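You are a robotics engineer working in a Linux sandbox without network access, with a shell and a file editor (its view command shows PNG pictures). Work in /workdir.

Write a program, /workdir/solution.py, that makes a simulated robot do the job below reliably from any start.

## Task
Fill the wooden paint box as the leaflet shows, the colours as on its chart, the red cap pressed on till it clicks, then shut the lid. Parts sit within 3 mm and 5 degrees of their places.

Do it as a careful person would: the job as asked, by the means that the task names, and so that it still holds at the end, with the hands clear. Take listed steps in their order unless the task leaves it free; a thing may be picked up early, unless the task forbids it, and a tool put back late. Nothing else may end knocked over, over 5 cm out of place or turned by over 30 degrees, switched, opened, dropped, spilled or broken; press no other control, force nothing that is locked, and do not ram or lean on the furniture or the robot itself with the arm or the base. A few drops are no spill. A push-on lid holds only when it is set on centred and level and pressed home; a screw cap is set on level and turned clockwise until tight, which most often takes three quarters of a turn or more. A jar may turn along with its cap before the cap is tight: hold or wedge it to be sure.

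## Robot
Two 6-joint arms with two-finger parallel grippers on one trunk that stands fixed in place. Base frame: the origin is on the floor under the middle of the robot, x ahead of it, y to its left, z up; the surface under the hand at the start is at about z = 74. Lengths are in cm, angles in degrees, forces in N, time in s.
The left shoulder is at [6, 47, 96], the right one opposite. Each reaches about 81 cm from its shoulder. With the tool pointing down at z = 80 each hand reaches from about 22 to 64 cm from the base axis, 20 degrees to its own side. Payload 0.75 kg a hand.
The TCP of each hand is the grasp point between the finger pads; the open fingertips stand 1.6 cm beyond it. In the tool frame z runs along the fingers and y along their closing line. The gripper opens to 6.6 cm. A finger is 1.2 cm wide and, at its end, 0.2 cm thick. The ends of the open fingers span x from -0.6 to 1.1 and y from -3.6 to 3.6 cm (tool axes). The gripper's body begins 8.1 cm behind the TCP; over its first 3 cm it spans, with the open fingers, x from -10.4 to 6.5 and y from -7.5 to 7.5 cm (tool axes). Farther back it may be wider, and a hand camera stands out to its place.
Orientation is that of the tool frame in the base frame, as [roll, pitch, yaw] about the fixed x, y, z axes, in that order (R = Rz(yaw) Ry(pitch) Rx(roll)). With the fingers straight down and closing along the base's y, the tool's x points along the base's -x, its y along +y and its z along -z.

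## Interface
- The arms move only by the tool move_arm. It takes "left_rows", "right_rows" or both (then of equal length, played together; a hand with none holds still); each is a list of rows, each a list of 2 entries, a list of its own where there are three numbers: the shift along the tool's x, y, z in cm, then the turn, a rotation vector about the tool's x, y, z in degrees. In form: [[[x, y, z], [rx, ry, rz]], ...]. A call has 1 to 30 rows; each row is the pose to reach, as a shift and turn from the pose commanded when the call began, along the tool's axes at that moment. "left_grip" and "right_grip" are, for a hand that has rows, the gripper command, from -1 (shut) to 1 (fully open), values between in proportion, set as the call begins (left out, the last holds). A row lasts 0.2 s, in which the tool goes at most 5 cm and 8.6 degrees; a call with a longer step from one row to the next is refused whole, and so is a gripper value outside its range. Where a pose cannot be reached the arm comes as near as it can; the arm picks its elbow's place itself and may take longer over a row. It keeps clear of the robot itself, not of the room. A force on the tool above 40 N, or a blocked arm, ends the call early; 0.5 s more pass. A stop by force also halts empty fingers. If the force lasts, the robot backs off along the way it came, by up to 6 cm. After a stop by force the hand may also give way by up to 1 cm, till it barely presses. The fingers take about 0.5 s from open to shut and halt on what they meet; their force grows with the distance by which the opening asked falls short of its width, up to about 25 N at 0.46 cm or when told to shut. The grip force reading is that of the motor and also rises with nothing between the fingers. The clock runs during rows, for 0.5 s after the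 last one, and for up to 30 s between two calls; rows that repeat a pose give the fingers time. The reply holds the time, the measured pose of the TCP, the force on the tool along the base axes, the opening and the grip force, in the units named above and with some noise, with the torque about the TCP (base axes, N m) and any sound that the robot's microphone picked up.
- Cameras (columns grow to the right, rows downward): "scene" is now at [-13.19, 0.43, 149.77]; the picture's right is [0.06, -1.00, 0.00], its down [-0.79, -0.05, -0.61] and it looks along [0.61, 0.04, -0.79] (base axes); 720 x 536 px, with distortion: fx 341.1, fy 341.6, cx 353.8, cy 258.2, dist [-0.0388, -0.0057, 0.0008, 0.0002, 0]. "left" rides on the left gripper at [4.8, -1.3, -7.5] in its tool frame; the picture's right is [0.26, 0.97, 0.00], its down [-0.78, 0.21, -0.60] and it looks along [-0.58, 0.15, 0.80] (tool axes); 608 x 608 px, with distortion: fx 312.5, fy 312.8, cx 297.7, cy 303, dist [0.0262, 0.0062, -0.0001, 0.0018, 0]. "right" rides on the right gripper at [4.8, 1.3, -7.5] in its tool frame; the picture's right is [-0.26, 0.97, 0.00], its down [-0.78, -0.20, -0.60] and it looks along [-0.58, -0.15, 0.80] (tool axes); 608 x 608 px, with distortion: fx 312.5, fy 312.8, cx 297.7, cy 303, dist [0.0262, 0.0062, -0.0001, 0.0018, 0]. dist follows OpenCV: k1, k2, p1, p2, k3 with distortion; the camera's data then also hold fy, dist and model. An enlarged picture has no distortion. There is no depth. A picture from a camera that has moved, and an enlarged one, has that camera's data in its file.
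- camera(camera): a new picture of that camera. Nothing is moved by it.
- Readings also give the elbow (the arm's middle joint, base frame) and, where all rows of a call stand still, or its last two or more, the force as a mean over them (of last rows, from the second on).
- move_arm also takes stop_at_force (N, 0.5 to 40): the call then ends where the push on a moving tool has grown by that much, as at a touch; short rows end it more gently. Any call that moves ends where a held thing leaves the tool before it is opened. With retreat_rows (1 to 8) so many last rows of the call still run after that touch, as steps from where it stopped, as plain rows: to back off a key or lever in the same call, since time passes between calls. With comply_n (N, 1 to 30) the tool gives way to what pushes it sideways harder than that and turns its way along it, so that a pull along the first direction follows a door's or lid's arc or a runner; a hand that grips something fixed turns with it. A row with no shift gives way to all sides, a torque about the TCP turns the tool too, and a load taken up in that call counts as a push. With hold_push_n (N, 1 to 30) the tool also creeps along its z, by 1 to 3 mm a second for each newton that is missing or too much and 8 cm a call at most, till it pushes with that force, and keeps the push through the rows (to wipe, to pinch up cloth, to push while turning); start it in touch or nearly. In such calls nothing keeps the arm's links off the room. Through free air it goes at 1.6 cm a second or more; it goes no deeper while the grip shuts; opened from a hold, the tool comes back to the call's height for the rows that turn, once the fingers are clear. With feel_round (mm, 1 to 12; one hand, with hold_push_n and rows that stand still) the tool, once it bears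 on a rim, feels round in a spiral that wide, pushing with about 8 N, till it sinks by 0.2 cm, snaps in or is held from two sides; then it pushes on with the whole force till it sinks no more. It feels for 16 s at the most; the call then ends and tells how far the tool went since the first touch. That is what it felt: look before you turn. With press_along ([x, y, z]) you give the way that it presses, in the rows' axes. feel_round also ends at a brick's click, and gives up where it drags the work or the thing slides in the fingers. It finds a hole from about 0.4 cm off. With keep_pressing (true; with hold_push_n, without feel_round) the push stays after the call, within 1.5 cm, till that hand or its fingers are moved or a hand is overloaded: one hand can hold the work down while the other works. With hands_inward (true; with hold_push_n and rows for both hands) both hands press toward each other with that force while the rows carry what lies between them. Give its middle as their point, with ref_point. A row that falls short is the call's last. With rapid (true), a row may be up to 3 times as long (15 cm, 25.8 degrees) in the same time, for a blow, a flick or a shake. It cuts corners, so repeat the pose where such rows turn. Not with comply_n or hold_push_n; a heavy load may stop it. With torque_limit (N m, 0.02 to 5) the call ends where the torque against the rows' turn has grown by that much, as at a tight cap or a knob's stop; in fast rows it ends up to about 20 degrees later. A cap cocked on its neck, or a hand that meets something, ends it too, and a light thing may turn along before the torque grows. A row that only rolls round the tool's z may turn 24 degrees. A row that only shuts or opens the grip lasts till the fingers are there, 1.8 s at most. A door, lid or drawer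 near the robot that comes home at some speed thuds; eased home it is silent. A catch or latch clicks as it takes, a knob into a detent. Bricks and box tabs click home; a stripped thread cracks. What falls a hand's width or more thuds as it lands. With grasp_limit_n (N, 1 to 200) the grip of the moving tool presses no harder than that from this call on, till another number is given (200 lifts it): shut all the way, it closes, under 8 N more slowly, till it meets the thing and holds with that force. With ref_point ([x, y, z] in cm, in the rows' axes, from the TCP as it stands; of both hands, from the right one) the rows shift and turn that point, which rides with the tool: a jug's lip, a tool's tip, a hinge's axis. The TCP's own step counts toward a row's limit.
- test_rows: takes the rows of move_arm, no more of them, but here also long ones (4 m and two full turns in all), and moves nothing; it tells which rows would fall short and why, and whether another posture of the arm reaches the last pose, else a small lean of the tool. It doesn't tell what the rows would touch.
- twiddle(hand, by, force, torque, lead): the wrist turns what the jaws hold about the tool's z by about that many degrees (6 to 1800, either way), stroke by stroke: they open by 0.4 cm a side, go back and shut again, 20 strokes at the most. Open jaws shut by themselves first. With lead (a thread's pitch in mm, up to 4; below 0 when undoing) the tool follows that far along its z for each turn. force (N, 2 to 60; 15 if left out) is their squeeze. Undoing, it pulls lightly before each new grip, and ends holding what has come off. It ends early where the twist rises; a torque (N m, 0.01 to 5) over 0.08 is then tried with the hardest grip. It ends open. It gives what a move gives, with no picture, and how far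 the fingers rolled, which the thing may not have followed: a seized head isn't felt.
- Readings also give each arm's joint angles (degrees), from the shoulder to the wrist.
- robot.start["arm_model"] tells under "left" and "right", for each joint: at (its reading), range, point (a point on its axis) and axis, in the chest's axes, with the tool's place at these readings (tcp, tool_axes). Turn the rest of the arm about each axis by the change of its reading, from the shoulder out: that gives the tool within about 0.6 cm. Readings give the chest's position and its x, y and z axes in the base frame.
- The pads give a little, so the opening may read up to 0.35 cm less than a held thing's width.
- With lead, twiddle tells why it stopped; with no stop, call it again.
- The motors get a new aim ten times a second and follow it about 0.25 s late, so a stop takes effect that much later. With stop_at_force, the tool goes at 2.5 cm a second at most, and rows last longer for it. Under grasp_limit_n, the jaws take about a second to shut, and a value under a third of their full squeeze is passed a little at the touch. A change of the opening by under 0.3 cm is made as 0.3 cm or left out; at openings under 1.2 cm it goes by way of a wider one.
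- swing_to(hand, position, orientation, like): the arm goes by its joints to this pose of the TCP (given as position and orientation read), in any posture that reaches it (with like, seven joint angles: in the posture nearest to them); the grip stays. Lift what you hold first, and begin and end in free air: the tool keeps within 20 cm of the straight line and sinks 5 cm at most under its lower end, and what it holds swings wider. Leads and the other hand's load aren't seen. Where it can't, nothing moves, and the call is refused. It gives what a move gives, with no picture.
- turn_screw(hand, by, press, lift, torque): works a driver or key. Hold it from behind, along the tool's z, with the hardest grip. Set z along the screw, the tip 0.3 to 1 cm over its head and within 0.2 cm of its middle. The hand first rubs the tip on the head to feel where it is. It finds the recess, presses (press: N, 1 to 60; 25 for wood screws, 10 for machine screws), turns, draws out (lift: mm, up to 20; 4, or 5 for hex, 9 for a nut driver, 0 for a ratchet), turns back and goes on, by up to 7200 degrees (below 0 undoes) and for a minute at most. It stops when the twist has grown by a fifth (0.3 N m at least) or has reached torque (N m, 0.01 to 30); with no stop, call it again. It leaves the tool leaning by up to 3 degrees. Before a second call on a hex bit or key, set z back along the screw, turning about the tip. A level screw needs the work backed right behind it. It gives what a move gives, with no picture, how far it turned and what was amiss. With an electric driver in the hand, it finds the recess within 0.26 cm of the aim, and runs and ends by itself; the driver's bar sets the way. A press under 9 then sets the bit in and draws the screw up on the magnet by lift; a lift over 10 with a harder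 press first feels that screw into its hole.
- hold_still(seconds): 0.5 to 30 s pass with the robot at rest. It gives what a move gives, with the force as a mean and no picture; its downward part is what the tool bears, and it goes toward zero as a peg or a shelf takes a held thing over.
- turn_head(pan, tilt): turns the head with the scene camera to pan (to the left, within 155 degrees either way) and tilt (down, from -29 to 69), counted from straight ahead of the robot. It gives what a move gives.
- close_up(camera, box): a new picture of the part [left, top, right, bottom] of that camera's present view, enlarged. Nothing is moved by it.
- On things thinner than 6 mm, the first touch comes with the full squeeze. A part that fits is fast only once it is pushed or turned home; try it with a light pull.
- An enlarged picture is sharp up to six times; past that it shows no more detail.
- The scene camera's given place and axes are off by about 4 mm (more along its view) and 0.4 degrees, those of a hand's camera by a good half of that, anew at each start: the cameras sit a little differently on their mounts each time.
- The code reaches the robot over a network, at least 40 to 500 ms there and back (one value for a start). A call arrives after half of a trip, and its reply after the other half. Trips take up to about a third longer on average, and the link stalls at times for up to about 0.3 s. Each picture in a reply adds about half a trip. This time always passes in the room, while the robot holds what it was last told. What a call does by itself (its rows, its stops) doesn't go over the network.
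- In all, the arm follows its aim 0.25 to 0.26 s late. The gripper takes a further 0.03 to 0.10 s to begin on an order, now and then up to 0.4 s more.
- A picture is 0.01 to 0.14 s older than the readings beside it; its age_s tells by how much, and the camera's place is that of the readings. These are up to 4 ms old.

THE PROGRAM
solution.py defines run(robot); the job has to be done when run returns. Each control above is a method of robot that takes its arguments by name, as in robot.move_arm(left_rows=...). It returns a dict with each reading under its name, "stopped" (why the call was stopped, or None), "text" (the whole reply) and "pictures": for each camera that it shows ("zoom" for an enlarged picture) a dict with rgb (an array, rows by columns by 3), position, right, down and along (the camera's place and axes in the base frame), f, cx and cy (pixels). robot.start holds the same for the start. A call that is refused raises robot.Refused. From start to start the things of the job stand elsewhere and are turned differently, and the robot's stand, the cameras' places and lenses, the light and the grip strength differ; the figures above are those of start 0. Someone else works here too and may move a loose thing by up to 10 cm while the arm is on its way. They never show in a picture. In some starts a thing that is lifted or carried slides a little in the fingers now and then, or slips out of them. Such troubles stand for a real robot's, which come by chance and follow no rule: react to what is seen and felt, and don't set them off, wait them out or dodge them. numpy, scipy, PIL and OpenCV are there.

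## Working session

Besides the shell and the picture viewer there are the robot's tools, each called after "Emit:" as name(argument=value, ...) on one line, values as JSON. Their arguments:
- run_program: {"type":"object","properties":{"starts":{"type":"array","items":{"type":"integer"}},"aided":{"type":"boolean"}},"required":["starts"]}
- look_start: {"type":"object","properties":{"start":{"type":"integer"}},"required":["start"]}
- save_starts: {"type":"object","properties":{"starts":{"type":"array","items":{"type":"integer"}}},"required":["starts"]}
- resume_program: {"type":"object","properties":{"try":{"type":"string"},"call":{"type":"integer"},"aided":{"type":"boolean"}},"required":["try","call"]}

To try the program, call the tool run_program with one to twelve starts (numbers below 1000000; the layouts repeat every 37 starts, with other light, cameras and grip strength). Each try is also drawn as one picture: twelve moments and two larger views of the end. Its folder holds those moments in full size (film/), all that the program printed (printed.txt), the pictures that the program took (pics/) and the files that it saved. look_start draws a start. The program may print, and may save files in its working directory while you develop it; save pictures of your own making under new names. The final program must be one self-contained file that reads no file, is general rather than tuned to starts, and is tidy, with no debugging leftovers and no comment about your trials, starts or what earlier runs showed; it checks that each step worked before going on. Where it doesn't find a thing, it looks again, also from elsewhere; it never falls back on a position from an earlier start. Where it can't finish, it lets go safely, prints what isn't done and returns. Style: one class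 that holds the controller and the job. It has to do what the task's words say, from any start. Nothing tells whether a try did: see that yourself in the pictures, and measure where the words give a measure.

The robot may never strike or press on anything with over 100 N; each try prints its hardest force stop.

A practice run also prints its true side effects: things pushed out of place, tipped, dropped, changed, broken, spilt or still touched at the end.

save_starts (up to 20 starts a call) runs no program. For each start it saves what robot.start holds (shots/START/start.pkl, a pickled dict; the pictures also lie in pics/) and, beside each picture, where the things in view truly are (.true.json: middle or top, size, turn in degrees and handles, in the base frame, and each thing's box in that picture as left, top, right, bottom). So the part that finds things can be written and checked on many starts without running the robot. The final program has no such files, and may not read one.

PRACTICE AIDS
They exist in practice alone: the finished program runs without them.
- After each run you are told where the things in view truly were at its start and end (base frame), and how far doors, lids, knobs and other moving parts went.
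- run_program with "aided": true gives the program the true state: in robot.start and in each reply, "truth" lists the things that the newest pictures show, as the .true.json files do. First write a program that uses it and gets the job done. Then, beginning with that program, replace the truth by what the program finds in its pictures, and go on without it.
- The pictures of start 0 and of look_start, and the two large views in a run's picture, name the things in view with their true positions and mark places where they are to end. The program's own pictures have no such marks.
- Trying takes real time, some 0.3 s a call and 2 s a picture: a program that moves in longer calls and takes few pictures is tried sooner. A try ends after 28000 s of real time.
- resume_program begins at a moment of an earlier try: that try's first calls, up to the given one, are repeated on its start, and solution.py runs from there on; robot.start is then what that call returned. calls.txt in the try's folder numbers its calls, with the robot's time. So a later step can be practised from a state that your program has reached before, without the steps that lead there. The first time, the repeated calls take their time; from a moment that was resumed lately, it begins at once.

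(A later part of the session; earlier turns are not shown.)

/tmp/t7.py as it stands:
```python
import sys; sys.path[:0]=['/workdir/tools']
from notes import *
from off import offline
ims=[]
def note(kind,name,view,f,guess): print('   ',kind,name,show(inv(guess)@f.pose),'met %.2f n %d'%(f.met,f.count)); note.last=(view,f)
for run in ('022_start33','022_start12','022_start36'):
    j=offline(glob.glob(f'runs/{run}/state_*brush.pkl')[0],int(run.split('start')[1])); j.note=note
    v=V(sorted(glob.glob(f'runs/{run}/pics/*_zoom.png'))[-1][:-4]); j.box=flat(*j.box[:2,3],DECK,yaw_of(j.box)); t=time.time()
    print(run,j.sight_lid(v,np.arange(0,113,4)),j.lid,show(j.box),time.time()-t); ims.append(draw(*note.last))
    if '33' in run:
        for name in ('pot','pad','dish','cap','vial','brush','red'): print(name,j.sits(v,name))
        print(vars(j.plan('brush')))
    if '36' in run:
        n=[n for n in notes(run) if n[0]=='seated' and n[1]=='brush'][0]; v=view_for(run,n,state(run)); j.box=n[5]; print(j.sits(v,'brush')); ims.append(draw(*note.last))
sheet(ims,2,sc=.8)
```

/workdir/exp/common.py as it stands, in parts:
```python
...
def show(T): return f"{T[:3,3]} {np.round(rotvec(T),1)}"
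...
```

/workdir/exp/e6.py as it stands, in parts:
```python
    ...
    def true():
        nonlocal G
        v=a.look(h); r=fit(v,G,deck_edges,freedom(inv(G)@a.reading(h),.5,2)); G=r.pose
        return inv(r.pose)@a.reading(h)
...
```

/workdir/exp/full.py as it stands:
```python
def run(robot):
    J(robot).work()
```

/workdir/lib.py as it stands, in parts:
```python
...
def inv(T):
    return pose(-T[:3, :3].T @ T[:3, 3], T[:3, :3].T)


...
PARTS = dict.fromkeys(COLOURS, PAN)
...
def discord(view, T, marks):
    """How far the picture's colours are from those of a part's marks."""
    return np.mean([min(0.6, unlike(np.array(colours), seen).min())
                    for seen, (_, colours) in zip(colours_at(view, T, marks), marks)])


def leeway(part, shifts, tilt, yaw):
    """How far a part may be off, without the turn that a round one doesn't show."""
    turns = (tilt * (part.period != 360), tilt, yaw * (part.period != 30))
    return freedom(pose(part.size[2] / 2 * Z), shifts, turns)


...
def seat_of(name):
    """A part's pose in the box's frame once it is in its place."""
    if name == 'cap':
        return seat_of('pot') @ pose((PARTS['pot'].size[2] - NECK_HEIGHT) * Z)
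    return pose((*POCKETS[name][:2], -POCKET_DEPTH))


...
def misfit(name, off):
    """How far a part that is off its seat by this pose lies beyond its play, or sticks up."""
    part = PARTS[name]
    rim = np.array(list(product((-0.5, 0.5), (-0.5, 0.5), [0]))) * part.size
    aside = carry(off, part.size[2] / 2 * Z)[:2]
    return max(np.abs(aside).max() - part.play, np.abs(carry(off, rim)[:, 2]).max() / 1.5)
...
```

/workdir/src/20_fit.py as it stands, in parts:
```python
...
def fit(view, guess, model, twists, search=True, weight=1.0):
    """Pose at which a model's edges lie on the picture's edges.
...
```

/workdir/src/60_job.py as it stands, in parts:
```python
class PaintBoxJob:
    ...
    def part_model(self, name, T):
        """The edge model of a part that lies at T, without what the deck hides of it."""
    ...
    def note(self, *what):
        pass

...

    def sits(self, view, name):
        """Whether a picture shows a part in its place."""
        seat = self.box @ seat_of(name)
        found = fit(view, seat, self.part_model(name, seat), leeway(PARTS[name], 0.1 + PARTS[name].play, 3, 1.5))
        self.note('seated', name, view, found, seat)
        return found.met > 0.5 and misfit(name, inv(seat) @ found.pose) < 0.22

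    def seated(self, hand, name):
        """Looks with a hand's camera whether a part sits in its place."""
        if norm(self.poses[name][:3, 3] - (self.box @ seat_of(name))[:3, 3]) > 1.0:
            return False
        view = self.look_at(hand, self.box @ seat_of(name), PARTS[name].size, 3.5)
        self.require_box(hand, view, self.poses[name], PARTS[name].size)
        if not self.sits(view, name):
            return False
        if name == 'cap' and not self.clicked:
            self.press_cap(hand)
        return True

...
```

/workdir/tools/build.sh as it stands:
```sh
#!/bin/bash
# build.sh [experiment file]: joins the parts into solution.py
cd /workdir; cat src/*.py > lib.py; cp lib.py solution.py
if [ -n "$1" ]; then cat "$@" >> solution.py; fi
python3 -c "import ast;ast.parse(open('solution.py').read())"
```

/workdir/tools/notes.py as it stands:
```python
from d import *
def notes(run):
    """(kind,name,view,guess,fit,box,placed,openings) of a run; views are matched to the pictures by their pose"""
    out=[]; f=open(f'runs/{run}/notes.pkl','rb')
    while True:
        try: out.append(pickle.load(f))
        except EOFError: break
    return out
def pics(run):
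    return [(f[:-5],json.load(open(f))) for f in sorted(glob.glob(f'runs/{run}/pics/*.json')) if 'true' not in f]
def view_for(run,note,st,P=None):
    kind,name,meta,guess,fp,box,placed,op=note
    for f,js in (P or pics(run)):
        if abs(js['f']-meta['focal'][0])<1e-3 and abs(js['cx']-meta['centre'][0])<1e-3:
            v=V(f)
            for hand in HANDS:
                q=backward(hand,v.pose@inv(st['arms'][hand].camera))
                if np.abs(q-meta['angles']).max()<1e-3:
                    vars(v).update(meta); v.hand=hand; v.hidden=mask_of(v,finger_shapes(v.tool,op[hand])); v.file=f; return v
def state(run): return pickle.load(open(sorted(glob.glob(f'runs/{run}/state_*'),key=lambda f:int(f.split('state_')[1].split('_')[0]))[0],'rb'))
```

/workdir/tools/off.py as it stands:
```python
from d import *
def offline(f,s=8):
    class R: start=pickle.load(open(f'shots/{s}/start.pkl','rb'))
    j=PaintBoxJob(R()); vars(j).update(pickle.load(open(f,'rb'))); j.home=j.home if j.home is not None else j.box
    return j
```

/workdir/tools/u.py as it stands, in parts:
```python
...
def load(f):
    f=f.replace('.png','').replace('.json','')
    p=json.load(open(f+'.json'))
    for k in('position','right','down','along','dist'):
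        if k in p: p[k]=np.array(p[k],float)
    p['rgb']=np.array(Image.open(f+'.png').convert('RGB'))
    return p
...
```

View /workdir/view/a.png

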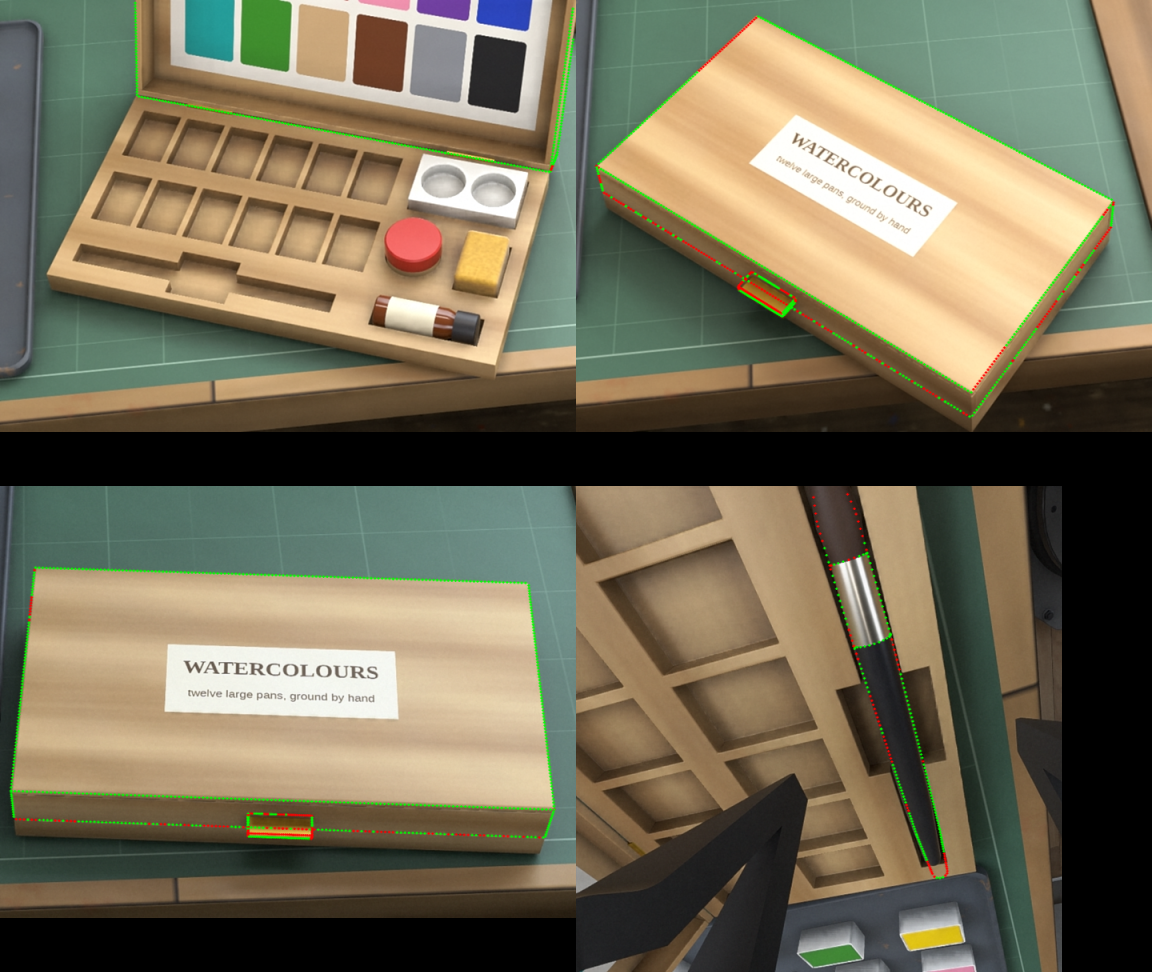

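```bash
cd /workdir && python3 - <<'E'
J='src/60_job.py'; s=open(J).read()
a=s.index("    def sits("); b=s.index("    def seated(")
s=s[:a]+'''    def sits(self, view, name):
        """Whether a picture shows a part in its place."""
        part, seat = PARTS[name], self.box @ seat_of(name)
        snug, loose = (fit(view, seat, self.part_model(name, seat), twists) for twists in (
            leeway(part, (0.04 + part.play, 0.08, 0.05), 0.4, 0.5), leeway(part, 0.1 + part.play, 3, 1.5)))
        found = loose if loose.met > snug.met + 0.12 else snug
        self.note('seated', name, view, found, seat)
        self.note('snug', name, 'snug %.2f loose %.2f discord %.2f' % (snug.met, loose.met, discord(view, seat, part.marks)), show(inv(seat) @ loose.pose))
        return found.met > 0.45 and misfit(name, inv(seat) @ found.pose) < 0.22

'''+s[b:]
open(J,'w').write(s)
E
tools/build.sh exp/common.py exp/full.py; sed -i 's/^def note(kind,name,view,f,guess): /def note(kind,name,view,f,guess=None):\n    if kind=="snug": print(view); return\n    /' /tmp/t7.py; python3 /tmp/t7.py | grep -v array | cut -c1-120; python3 - <<'E'
import json,glob
for s in range(37):
    t=json.load(open(glob.glob(f'/workdir/shots/{s}/pics/*scene*.true.json')[0]))['things']
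    b=[x for x in t if 'box' in x['name']]; b=b[0] if b else None
    print(s,b and (b['centre'][:2],b['yaw']),[(x['name'][:9],x['tilt']) for x in t if x['tilt']>3],'minx %.0f maxx %.0f'%(min(x['centre'][0] for x in t),max(x['centre'][0] for x in t)))
E
```

```text
    box lid [ 0.02  0.07 -0.16] rot [-111.54    0.     -0.  ] met 0.99 n 269
022_start33 True 111.53962312795446 [48.97  0.4  75.54] rot [  -0.     -0.   -110.55] 2.902719497680664
    seated pot [ 0. -0.  0.] rot [-0.06 -0.04 -0.  ] met 0.29 n 108
0 ([46.6, -0.9], 51.0) [('lifting p', 21)] minx 28 maxx 53
1 ([48.2, -6.7], -151.0) [('lifting p', 17)] minx 34 maxx 64
2 ([42.6, -1.0], -114.0) [('mixing di', 16), ('water pot', 22)] minx 32 maxx 58
3 ([49.5, 9.4], -18.0) [('travel br', 90)] minx 35 maxx 63
4 ([41.9, -1.2], -143.0) [('lifting p', 18)] minx 32 maxx 59
5 ([53.2, -5.0], 17.0) [] minx 37 maxx 68
6 ([42.1, 3.2], -6.0) [('water pot', 21)] minx 33 maxx 56
7 ([45.6, -1.2], 109.0) [] minx 37 maxx 61
8 ([49.2, -0.9], 115.0) [] minx 29 maxx 54
9 ([49.5, -14.6], 16.0) [] minx 27 maxx 57
10 ([47.5, -2.2], 104.0) [('mixing di', 8)] minx 31 maxx 60
11 ([51.7, -5.5], 60.0) [] minx 37 maxx 64
12 ([57.7, -1.9], 173.0) [] minx 42 maxx 66
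13 ([57.2, -4.8], -88.0) [] minx 39 maxx 68
14 ([50.9, 3.3], 58.0) [('lifting p', 15)] minx 29 maxx 58
15 ([50.1, -6.3], 168.0) [('water pot', 25)] minx 29 maxx 51
16 ([58.3, -2.2], 6.0) [('mixing di', 11)] minx 39 maxx 63
17 ([47.0, -1.3], -52.0) [] minx 36 maxx 62
18 ([40.5, 4.3], -103.0) [] minx 29 maxx 55
19 ([38.0, -6.8], -108.0) [] minx 30 maxx 57
20 ([55.2, 1.7], -8.0) [('lifting p', 16)] minx 32 maxx 63
21 ([47.2, -1.6], 158.0) [] minx 33 maxx 61
22 ([55.8, -4.9], 107.0) [('lifting p', 29)] minx 32 maxx 63
23 ([49.2, -6.3], -73.0) [('lifting p', 90), ('water pot', 24)] minx 26 maxx 53
24 ([49.6, -1.5], -86.0) [('mixing di', 11)] minx 41 maxx 63
25 ([54.1, -7.7], -166.0) [] minx 36 maxx 63
26 ([50.7, 4.5], 147.0) [] minx 34 maxx 58
27 ([50.6, -3.8], -6.0) [] minx 37 maxx 66
28 ([56.6, 3.3], 170.0) [] minx 38 maxx 64
29 ([56.0, 4.3], 116.0) [] minx 40 maxx 63
30 ([56.7, 5.9], 0.0) [] minx 33 maxx 58
31 ([47.9, 5.2], -169.0) [] minx 32 maxx 56
32 ([53.2, -7.1], 178.0) [('lifting p', 24)] minx 39 maxx 64
33 ([58.3, -1.0], 111.0) [('lifting p', 18)] minx 43 maxx 66
34 ([37.9, -10.7], -91.0) [('mixing di', 15), ('water pot', 22)] minx 28 maxx 50
35 ([45.5, 5.7], 8.0) [] minx 31 maxx 54
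36 ([44.7, -13.2], -89.0) [] minx 40 maxx 66Traceback (most recent call last):
  File "/tmp/t7.py", line 13, in <module>
    for name in ('pot','pad','dish','cap','vial','brush','red'): print(name,j.sits(v,name))
                                                                            ~~~~~~^^^^^^^^
  File "/workdir/lib.py", line 1573, in sits
    self.note('snug', name, 'snug %.2f loose %.2f discord %.2f' % (snug.met, loose.met, discord(view, seat, part.marks)), show(inv(seat) @ loose.pose))
                                                                                                                          ^^^^
NameError: name 'show' is not defined
```

```bash
cd /workdir && echo "import lib; lib.show=show" >> tools/d.py && sed -i 's/^def note(kind,name,view,f,guess=None)/def note(kind,name,view,f=None,guess=None)/' /tmp/t7.py && python3 /tmp/t7.py | grep -v array | cut -c1-120
```

```text
    box lid [ 0.02  0.07 -0.16] rot [-111.54    0.     -0.  ] met 0.99 n 269
022_start33 True 111.53962312795446 [48.97  0.4  75.54] rot [  -0.     -0.   -110.55] 2.6839537620544434
    seated pot [ 0. -0.  0.] rot [-0.06 -0.04 -0.  ] met 0.29 n 108
snug 0.29 loose 0.32 discord 0.59
pot False
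    seated pad [-0.04  0.13  0.04] rot [ 0.05  0.   -0.02] met 0.69 n 68
snug 0.69 loose 0.80 discord 0.03
pad True
    seated dish [-0.06  0.07  0.04] rot [0.13 0.01 0.37] met 0.86 n 344
snug 0.86 loose 0.86 discord 0.04
dish True
    seated cap [ 0.04 -0.07  0.05] rot [2.1 0.  0. ] met 0.93 n 255
snug 0.81 loose 0.93 discord 0.15
cap True
    seated vial [-0.1   0.16  0.05] rot [ 0.    0.12 -0.1 ] met 0.85 n 217
snug 0.85 loose 0.85 discord 0.08
vial True
    seated brush [-0.19  0.2   0.06] rot [-0.    0.18 -0.25] met 0.47 n 66
snug 0.47 loose 0.48 discord 0.37
brush True
    seated red [ 0.03 -0.35 -0.27] rot [ 2.88  5.06 -0.82] met 0.51 n 160
snug 0.27 loose 0.51 discord 0.16
red False
       [ 0.  ,  1.  ,  0.  , -0.  ],
       [ 0.38,  0.  , -0.92,  1.68],
       [ 0.  ,  0.  ,  0.  ,  1.  ]]), 'place': None, 'cost': np.float64(12.409728999030083)}
    box lid [-0.02 -0.17  0.02] rot [-0.47 -0.   -0.64] met 0.71 n 564
022_start12 True 0.46947294492770275 [44.25 -0.47 75.72] rot [  -0.     -0.   -130.81] 2.9514124393463135
    box lid [ 0.03  0.26 -0.37] rot [-0.34  0.    0.15] met 0.81 n 579
022_start36 True 0.33780217520731914 [42.81 -9.17 75.33] rot [  0.     0.   -94.39] 2.652052879333496
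    seated brush [-0.02  0.   -0.  ] rot [-0.    0.08  0.49] met 0.71 n 156
snug 0.71 loose 0.67 discord 0.18
True
```

```bash
cd /workdir && sed -i 's/return found.met > 0.45 and misfit/return found.met > 0.55 and misfit/' src/60_job.py && tools/build.sh exp/common.py exp/full.py
```

```text
(no output)
```

Emit:
run_program(starts=[33,8,2,22])

```text
start 33: the program ran to its end; ended at 1663 s after 869 calls; force stops 0; side effects: none; picture: runs/024_start33/film.png
truly, at the start (base frame, cm): wooden paint box middle [58.3, -1.0, 74.8], turned 111.0 degrees; yellow paint pan middle [45.2, 20.5, 75.2], turned -91.0 degrees; orange paint pan middle [63.4, 26.8, 75.2], turned -180.0 degrees; red paint pan middle [59.0, 20.7, 75.2], turned -87.0 degrees; pink paint pan middle [44.4, 31.6, 75.2], turned -41.0 degrees; purple paint pan middle [58.8, 32.3, 75.2], turned -94.0 degrees; blue paint pan middle [65.7, 32.3, 75.2], turned -85.0 degrees; teal paint pan middle [50.7, 32.6, 75.2], turned -67.0 degrees; green paint pan middle [52.1, 20.6, 75.2], turned -89.0 degrees; beige paint pan middle [65.9, 20.7, 75.2], turned -85.0 degrees; brown paint pan middle [43.2, 39.3, 74.8], turned -86.0 degrees; grey paint pan middle [58.9, 26.5, 75.2], turned -83.0 degrees; black paint pan middle [51.4, 39.3, 74.8], turned 166.0 degrees; mixing dish middle [55.0, -25.0, 75.6], turned -90.0 degrees; lifting pad middle [57.0, -39.9, 75.5], turned 166.0 degrees; water pot middle [60.4, -31.8, 75.8], turned -101.0 degrees
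truly, at the end (base frame, cm): wooden paint box middle [48.6, 1.8, 74.8], turned -109.0 degrees; orange paint pan middle [55.5, 8.2, 75.7], turned -109.0 degrees; red paint pan middle [54.6, 5.5, 75.7], turned -109.0 degrees; pink paint pan middle [53.6, 2.8, 75.7], turned 71.0 degrees; purple paint pan middle [52.6, 0.1, 75.7], turned -109.0 degrees; blue paint pan middle [51.7, -2.7, 75.7], turned -109.0 degrees; teal paint pan middle [51.5, 12.7, 75.7], turned -109.0 degrees; green paint pan middle [50.5, 10.0, 75.7], turned -109.0 degrees; beige paint pan middle [49.6, 7.3, 75.7], turned -109.0 degrees; brown paint pan middle [48.7, 4.5, 75.7], turned 71.0 degrees; grey paint pan middle [47.6, 1.8, 75.7], turned -109.0 degrees; black paint pan middle [46.7, -1.0, 75.7], turned 71.0 degrees; mixing dish middle [49.8, -8.3, 75.7], turned 71.0 degrees; lifting pad middle [44.1, -8.5, 75.8], turned -109.0 degrees; water pot middle [45.4, -4.5, 75.9], turned -57.0 degrees; water pot cap middle [45.4, -4.5, 76.7], turned -146.0 degrees
Trying again: the teal does not go into its place.
Trying again: the brown does not go into its place.
Trying again: the brown does not go into its place.
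Trying again: the brown does not go into its place.
Trying again: the brown does not go into its place.
Trying again: the brown does not go into its place.
Trying again: the pad is not where it was.
The paint box is filled and shut.

start 8: the program ran to its end; ended at 1646 s after 985 calls; force stops 0; side effects: none; picture: runs/024_start8/film.png
truly, at the start (base frame, cm): wooden paint box middle [49.2, -0.9, 74.8], turned 115.0 degrees; yellow paint pan middle [32.2, 21.2, 75.2], turned -92.0 degrees; orange paint pan middle [45.6, 26.8, 75.2], turned -29.0 degrees; red paint pan middle [46.0, 21.2, 75.2], turned -88.0 degrees; pink paint pan middle [29.4, 38.9, 74.8], turned 87.0 degrees; purple paint pan middle [46.0, 32.8, 75.2], turned -95.0 degrees; blue paint pan middle [52.9, 32.8, 75.2], turned -86.0 degrees; teal paint pan middle [39.1, 27.0, 75.2], turned -88.0 degrees; green paint pan middle [39.1, 21.2, 75.2], turned -90.0 degrees; beige paint pan middle [52.9, 21.2, 75.2], turned -86.0 degrees; brown paint pan middle [54.2, 26.3, 75.2], turned -160.0 degrees; grey paint pan middle [41.5, 39.5, 74.8], turned 145.0 degrees; black paint pan middle [33.5, 29.6, 75.2], turned -150.0 degrees; mixing dish middle [40.0, -25.0, 75.6], turned -90.0 degrees; lifting pad middle [28.7, -28.3, 75.7], turned -43.0 degrees; water pot middle [30.2, -43.9, 75.0], turned -132.0 degrees
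truly, at the end (base frame, cm): wooden paint box middle [36.5, 1.3, 74.8], turned -113.0 degrees; yellow paint pan middle [45.0, 9.9, 75.7], turned 67.0 degrees; orange paint pan middle [43.9, 7.3, 75.7], turned -113.0 degrees; red paint pan middle [42.7, 4.6, 75.7], turned -114.0 degrees; pink paint pan middle [41.6, 1.9, 75.7], turned -114.0 degrees; purple paint pan middle [40.5, -0.7, 75.7], turned 66.0 degrees; blue paint pan middle [39.3, -3.4, 75.7], turned -114.0 degrees; teal paint pan middle [40.2, 12.1, 75.7], turned 66.0 degrees; green paint pan middle [39.0, 9.4, 75.7], turned 66.0 degrees; beige paint pan middle [37.9, 6.7, 75.7], turned -113.0 degrees; brown paint pan middle [36.7, 4.1, 75.7], turned 67.0 degrees; grey paint pan middle [35.6, 1.4, 75.7], turned -114.0 degrees; black paint pan middle [34.4, -1.3, 75.7], turned -114.0 degrees; mixing dish middle [37.0, -8.7, 75.7], turned 67.0 degrees; lifting pad middle [31.3, -8.5, 75.8], turned 67.0 degrees; travel brush middle [54.5, -30.3, 75.8], turned 0.0 degrees
Trying again: the yellow slipped out of the fingers.
Trying again: the pot slipped out of the fingers.
Trying again: the box is not where it was.
Trying again: the box is not where it was.
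Trying again: the box is not where it was.
Trying again: the box is not where it was.
Trying again: the box is not where it was.
Trying again: the box is not where it was.
Trying again: the box is not where it was.
Trying again: the box is not where it was.
Left for now: the brush could not be put in.
Trying again: the box is not where it was.
Trying again: the box is not where it was.
Trying again: the box is not where it was.
Trying again: the box is not where it was.
Trying again: the box is not where it was.
Trying again: the box is not where it was.
Trying again: the box is not where it was.
Trying again: the box is not where it was.
Left for now: the brush could not be put in.
Not done: putting in the brush, shutting the lid.

start 2: the program ran to its end; ended at 1157 s after 660 calls; force stops 0; side effects: none; picture: runs/024_start2/film.png
truly, at the start (base frame, cm): wooden paint box middle [42.6, -1.0, 74.8], turned -114.0 degrees; yellow paint pan middle [37.2, 21.2, 75.2], turned -92.0 degrees; orange paint pan middle [57.8, 27.0, 75.2], turned -90.0 degrees; red paint pan middle [51.0, 21.2, 75.2], turned -88.0 degrees; pink paint pan middle [39.0, 27.9, 75.2], turned -163.0 degrees; purple paint pan middle [51.1, 39.1, 74.8], turned -81.0 degrees; blue paint pan middle [57.8, 32.8, 75.2], turned -86.0 degrees; teal paint pan middle [44.0, 27.0, 75.2], turned -88.0 degrees; green paint pan middle [44.1, 21.2, 75.2], turned -90.0 degrees; beige paint pan middle [57.9, 21.2, 75.2], turned -86.0 degrees; brown paint pan middle [37.4, 39.4, 74.8], turned -61.0 degrees; grey paint pan middle [51.0, 30.4, 75.2], turned 59.0 degrees; black paint pan middle [44.3, 39.2, 74.8], turned -71.0 degrees; mixing dish middle [31.7, -39.5, 75.3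], turned 94.0 degrees; lifting pad middle [36.6, -27.7, 75.7], turned 31.0 degrees; water pot middle [49.6, -40.0, 75.5], turned -122.0 degrees
truly, at the end (base frame, cm): wooden paint box middle [38.8, 1.8, 74.8], turned -109.0 degrees; yellow paint pan middle [37.1, 21.2, 75.2], turned -92.0 degrees; orange paint pan middle [45.8, 8.2, 75.7], turned -109.0 degrees; red paint pan middle [44.8, 5.5, 75.7], turned -109.0 degrees; pink paint pan middle [43.8, 2.8, 75.7], turned -110.0 degrees; purple paint pan middle [42.9, 0.0, 75.7], turned -109.0 degrees; blue paint pan middle [41.9, -2.7, 75.7], turned -109.0 degrees; teal paint pan middle [41.7, 12.7, 75.7], turned -109.0 degrees; green paint pan middle [40.8, 10.0, 75.7], turned -109.0 degrees; beige paint pan middle [39.8, 7.2, 75.7], turned -109.0 degrees; brown paint pan middle [38.9, 4.5, 75.7], turned 70.0 degrees; grey paint pan middle [37.9, 1.8, 75.7], turned -110.0 degrees; black paint pan middle [36.9, -0.9, 75.7], turned 71.0 degrees; mixing dish middle [40.0, -8.2, 75.7], turned 71.0 degrees; lifting pad middle [34.3, -8.6, 75.8], turned 71.0 degrees; water pot middle [35.7, -4.6, 75.9], turned 7.0 degrees
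Trying again: the yellow is not to be seen.
Trying again: the yellow is not to be seen.
Trying again: the yellow is not to be seen.
Trying again: the yellow is not to be seen.
Trying again: the yellow is not to be seen.
Trying again: the yellow is not to be seen.
Trying again: the yellow is not to be seen.
Trying again: the yellow is not to be seen.
Left for now: the yellow could not be put in.
Trying again: the yellow is not to be seen.
Trying again: the yellow is not to be seen.
Trying again: the yellow is not to be seen.
Trying again: the yellow is not to be seen.
Trying again: the yellow is not to be seen.
Trying again: the yellow is not to be seen.
Trying again: the yellow is not to be seen.
Trying again: the yellow is not to be seen.
Left for now: the yellow could not be put in.
Not done: putting in the yellow, shutting the lid.

start 22: the program ran to its end; ended at 920 s after 677 calls; force stops 0; side effects: none; picture: runs/024_start22/film.png
truly, at the start (base frame, cm): wooden paint box middle [55.8, -4.9, 74.8], turned 107.0 degrees; yellow paint pan middle [35.2, 16.2, 75.2], turned -92.0 degrees; orange paint pan middle [49.1, 34.4, 74.8], turned -175.0 degrees; red paint pan middle [49.0, 16.2, 75.2], turned -88.0 degrees; pink paint pan middle [56.4, 26.5, 75.2], turned -10.0 degrees; purple paint pan middle [63.4, 27.0, 74.8], turned 14.0 degrees; blue paint pan middle [51.5, 29.3, 75.2], turned 107.0 degrees; teal paint pan middle [36.8, 23.1, 75.2], turned 83.0 degrees; green paint pan middle [42.1, 16.2, 75.2], turned -90.0 degrees; beige paint pan middle [55.9, 16.2, 75.2], turned -86.0 degrees; brown paint pan middle [45.4, 26.9, 75.2], turned -151.0 degrees; grey paint pan middle [56.9, 34.4, 74.8], turned -56.0 degrees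; black paint pan middle [35.2, 27.8, 75.2], turned -94.0 degrees; mixing dish middle [47.8, -47.7, 74.8], turned 175.0 degrees; lifting pad middle [32.0, -37.6, 75.4], turned -180.0 degrees; water pot middle [54.6, -41.8, 75.8], turned 164.0 degrees
truly, at the end (base frame, cm): wooden paint box middle [39.2, -3.1, 74.8], turned -109.0 degrees; yellow paint pan middle [47.1, 6.1, 75.7], turned 70.0 degrees; orange paint pan middle [49.1, 34.4, 74.8], turned -175.0 degrees; red paint pan middle [45.2, 0.6, 75.7], turned -110.0 degrees; pink paint pan middle [44.2, -2.2, 75.7], turned 70.0 degrees; purple paint pan middle [43.2, -4.8, 75.7], turned 70.0 degrees; blue paint pan middle [42.2, -7.6, 75.7], turned 71.0 degrees; teal paint pan middle [42.1, 7.9, 75.7], turned -110.0 degrees; green paint pan middle [41.1, 5.1, 75.7], turned -109.0 degrees; beige paint pan middle [40.2, 2.4, 75.7], turned -110.0 degrees; brown paint pan middle [39.2, -0.4, 75.7], turned -110.0 degrees; grey paint pan middle [38.2, -3.0, 75.7], turned -109.0 degrees; black paint pan middle [37.2, -5.8, 75.7], turned 71.0 degrees; mixing dish middle [40.3, -13.1, 75.7], turned -110.0 degrees; lifting pad middle [34.5, -13.3, 75.8], turned -109.0 degrees; travel brush middle [35.5, 2.8, 75.5], turned 161.0 degrees
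Trying again: the orange is not to be seen.
Trying again: the orange is not to be seen.
Trying again: the orange is not to be seen.
Trying again: the orange is not to be seen.
Trying again: the orange is not to be seen.
Trying again: the orange is not to be seen.
Trying again: the orange is not to be seen.
Trying again: the orange is not to be seen.
Left for now: the orange could not be put in.
Trying again: the orange is not to be seen.
Trying again: the orange is not to be seen.
Trying again: the orange is not to be seen.
Trying again: the orange is not to be seen.
Trying again: the orange is not to be seen.
Trying again: the orange is not to be seen.
Trying again: the orange is not to be seen.
Trying again: the orange is not to be seen.
Left for now: the orange could not be put in.
Not done: putting in the orange, shutting the lid.
```

```bash
cd /workdir; for r in runs/024_*; do echo "== $r"; grep -e ERR -e STOP -e SOUND -e 'got box' -e survey -e ' tab ' -e 'lid angle' $r/log.txt | cut -c1-170; done
```

```text
== runs/024_start2
 144.8 #63 survey missing ['yellow', 'pot']
 201.9 #78 got box [39.91  1.45 75.7 ] [  -0.    -0.  -109.3] [39.67  1.46 75.7 ] [  -0.   -0. -110.]
 201.9 #87 ERR yellow the yellow is not to be seen
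 201.9 #96 ERR yellow the yellow is not to be seen
 201.9 #105 ERR yellow the yellow is not to be seen
 201.9 #114 ERR yellow the yellow is not to be seen
 201.9 #123 ERR yellow the yellow is not to be seen
 201.9 #132 ERR yellow the yellow is not to be seen
 201.9 #141 ERR yellow the yellow is not to be seen
 201.9 #150 ERR yellow the yellow is not to be seen
 951.0 #526 SOUND heard: snap
1062.1 #592 ERR yellow the yellow is not to be seen
1062.1 #601 ERR yellow the yellow is not to be seen
1062.1 #610 ERR yellow the yellow is not to be seen
1062.1 #619 ERR yellow the yellow is not to be seen
1062.1 #628 ERR yellow the yellow is not to be seen
1062.1 #637 ERR yellow the yellow is not to be seen
1062.1 #646 ERR yellow the yellow is not to be seen
1062.1 #655 ERR yellow the yellow is not to be seen
== runs/024_start22
  94.7 #60 survey missing ['orange']
 167.2 #98 got box [40.12 -3.81 75.7 ] [  -0.    -0.  -110.3] [39.67 -3.82 75.7 ] [  -0.   -0. -110.]
 211.4 #133 ERR orange the orange is not to be seen
 211.4 #142 ERR orange the orange is not to be seen
 211.4 #151 ERR orange the orange is not to be seen
 211.4 #160 ERR orange the orange is not to be seen
 211.4 #169 ERR orange the orange is not to be seen
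 211.4 #178 ERR orange the orange is not to be seen
 211.4 #187 ERR orange the orange is not to be seen
 211.4 #196 ERR orange the orange is not to be seen
 789.0 #547 SOUND heard: snap
 884.1 #614 ERR orange the orange is not to be seen
 884.1 #623 ERR orange the orange is not to be seen
 884.1 #632 ERR orange the orange is not to be seen
 884.1 #641 ERR orange the orange is not to be seen
 884.1 #650 ERR orange the orange is not to be seen
 884.1 #659 ERR orange the orange is not to be seen
 884.1 #668 ERR orange the orange is not to be seen
 884.1 #677 ERR orange the orange is not to be seen
== runs/024_start33
 119.6 #60 survey missing []
 181.9 #88 got box [53.06  0.47 75.7 ] [  -0.   -0. -151.] [49.    0.94 75.7 ] [  -0.   -0. -110.]
 217.5 #108 got box [49.18  1.   75.7 ] [  -0.    -0.  -109.8] [49.    0.94 75.7 ] [  -0.   -0. -110.]
 557.6 #297 ERR teal the teal does not go into its place
 768.4 #417 ERR brown the brown does not go into its place
 855.6 #462 ERR brown the brown does not go into its place
 945.4 #510 ERR brown the brown does not go into its place
1028.7 #552 ERR brown the brown does not go into its place
1115.7 #597 ERR brown the brown does not go into its place
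1336.0 #713 ERR pad the pad is not where it was
1483.6 #783 SOUND heard: snap
1630.6 #858 tab left 9.332472687311608 3.17
1662.4 #869 lid angle 0.3736003842256829 [48.35  1.95 75.59] [   0.     0.  -108.9]
== runs/024_start8
  98.4 #60 survey missing []
 164.2 #92 got box [37.57  0.51 75.7 ] [  -0.    -0.  -113.3] [37.   1.  75.7] [  -0.   -0. -110.]
 179.6 #103 STOP move_arm stopped in row 4 (left hand): the held thing left the tool; the commanded pose is now the measured one
 179.6 #103 ERR yellow the yellow slipped out of the fingers
 616.1 #401 STOP move_arm stopped in row 4 (right hand): the held thing left the tool; the commanded pose is now the measured one
 616.1 #401 ERR pot the pot slipped out of the fingers
 767.2 #497 SOUND heard: snap
 835.0 #542 ERR brush the box is not where it was
 885.1 #569 ERR brush the box is not where it was
 936.0 #597 ERR brush the box is not where it was
 988.7 #626 ERR brush the box is not where it was
1040.5 #654 ERR brush the box is not where it was
1092.7 #682 ERR brush the box is not where it was
1144.8 #711 ERR brush the box is not where it was
1194.4 #738 ERR brush the box is not where it was
1248.0 #767 ERR brush the box is not where it was
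1307.1 #798 ERR brush the box is not where it was
1360.6 #828 ERR brush the box is not where it was
1413.8 #857 ERR brush the box is not where it was
1464.1 #884 ERR brush the box is not where it was
1519.0 #914 ERR brush the box is not where it was
1572.0 #944 ERR brush the box is not where it was
1622.5 #974 ERR brush the box is not where it was
```

```bash
cd /workdir; ls; wc -l src/*.py solution.py; ls runs | tail -10
```

```text
exp
lib.py
pics
runs
shots
solution.py
src
start0
tools
view
    50 src/00_head.py
   186 src/10_geom.py
   270 src/20_fit.py
   111 src/30_models.py
   204 src/40_parts.py
   964 src/60_job.py
  1835 solution.py
  3620 total
021_start8
022_start12
022_start33
022_start36
022_start8
023_start8
024_start2
024_start22
024_start33
024_start8
```

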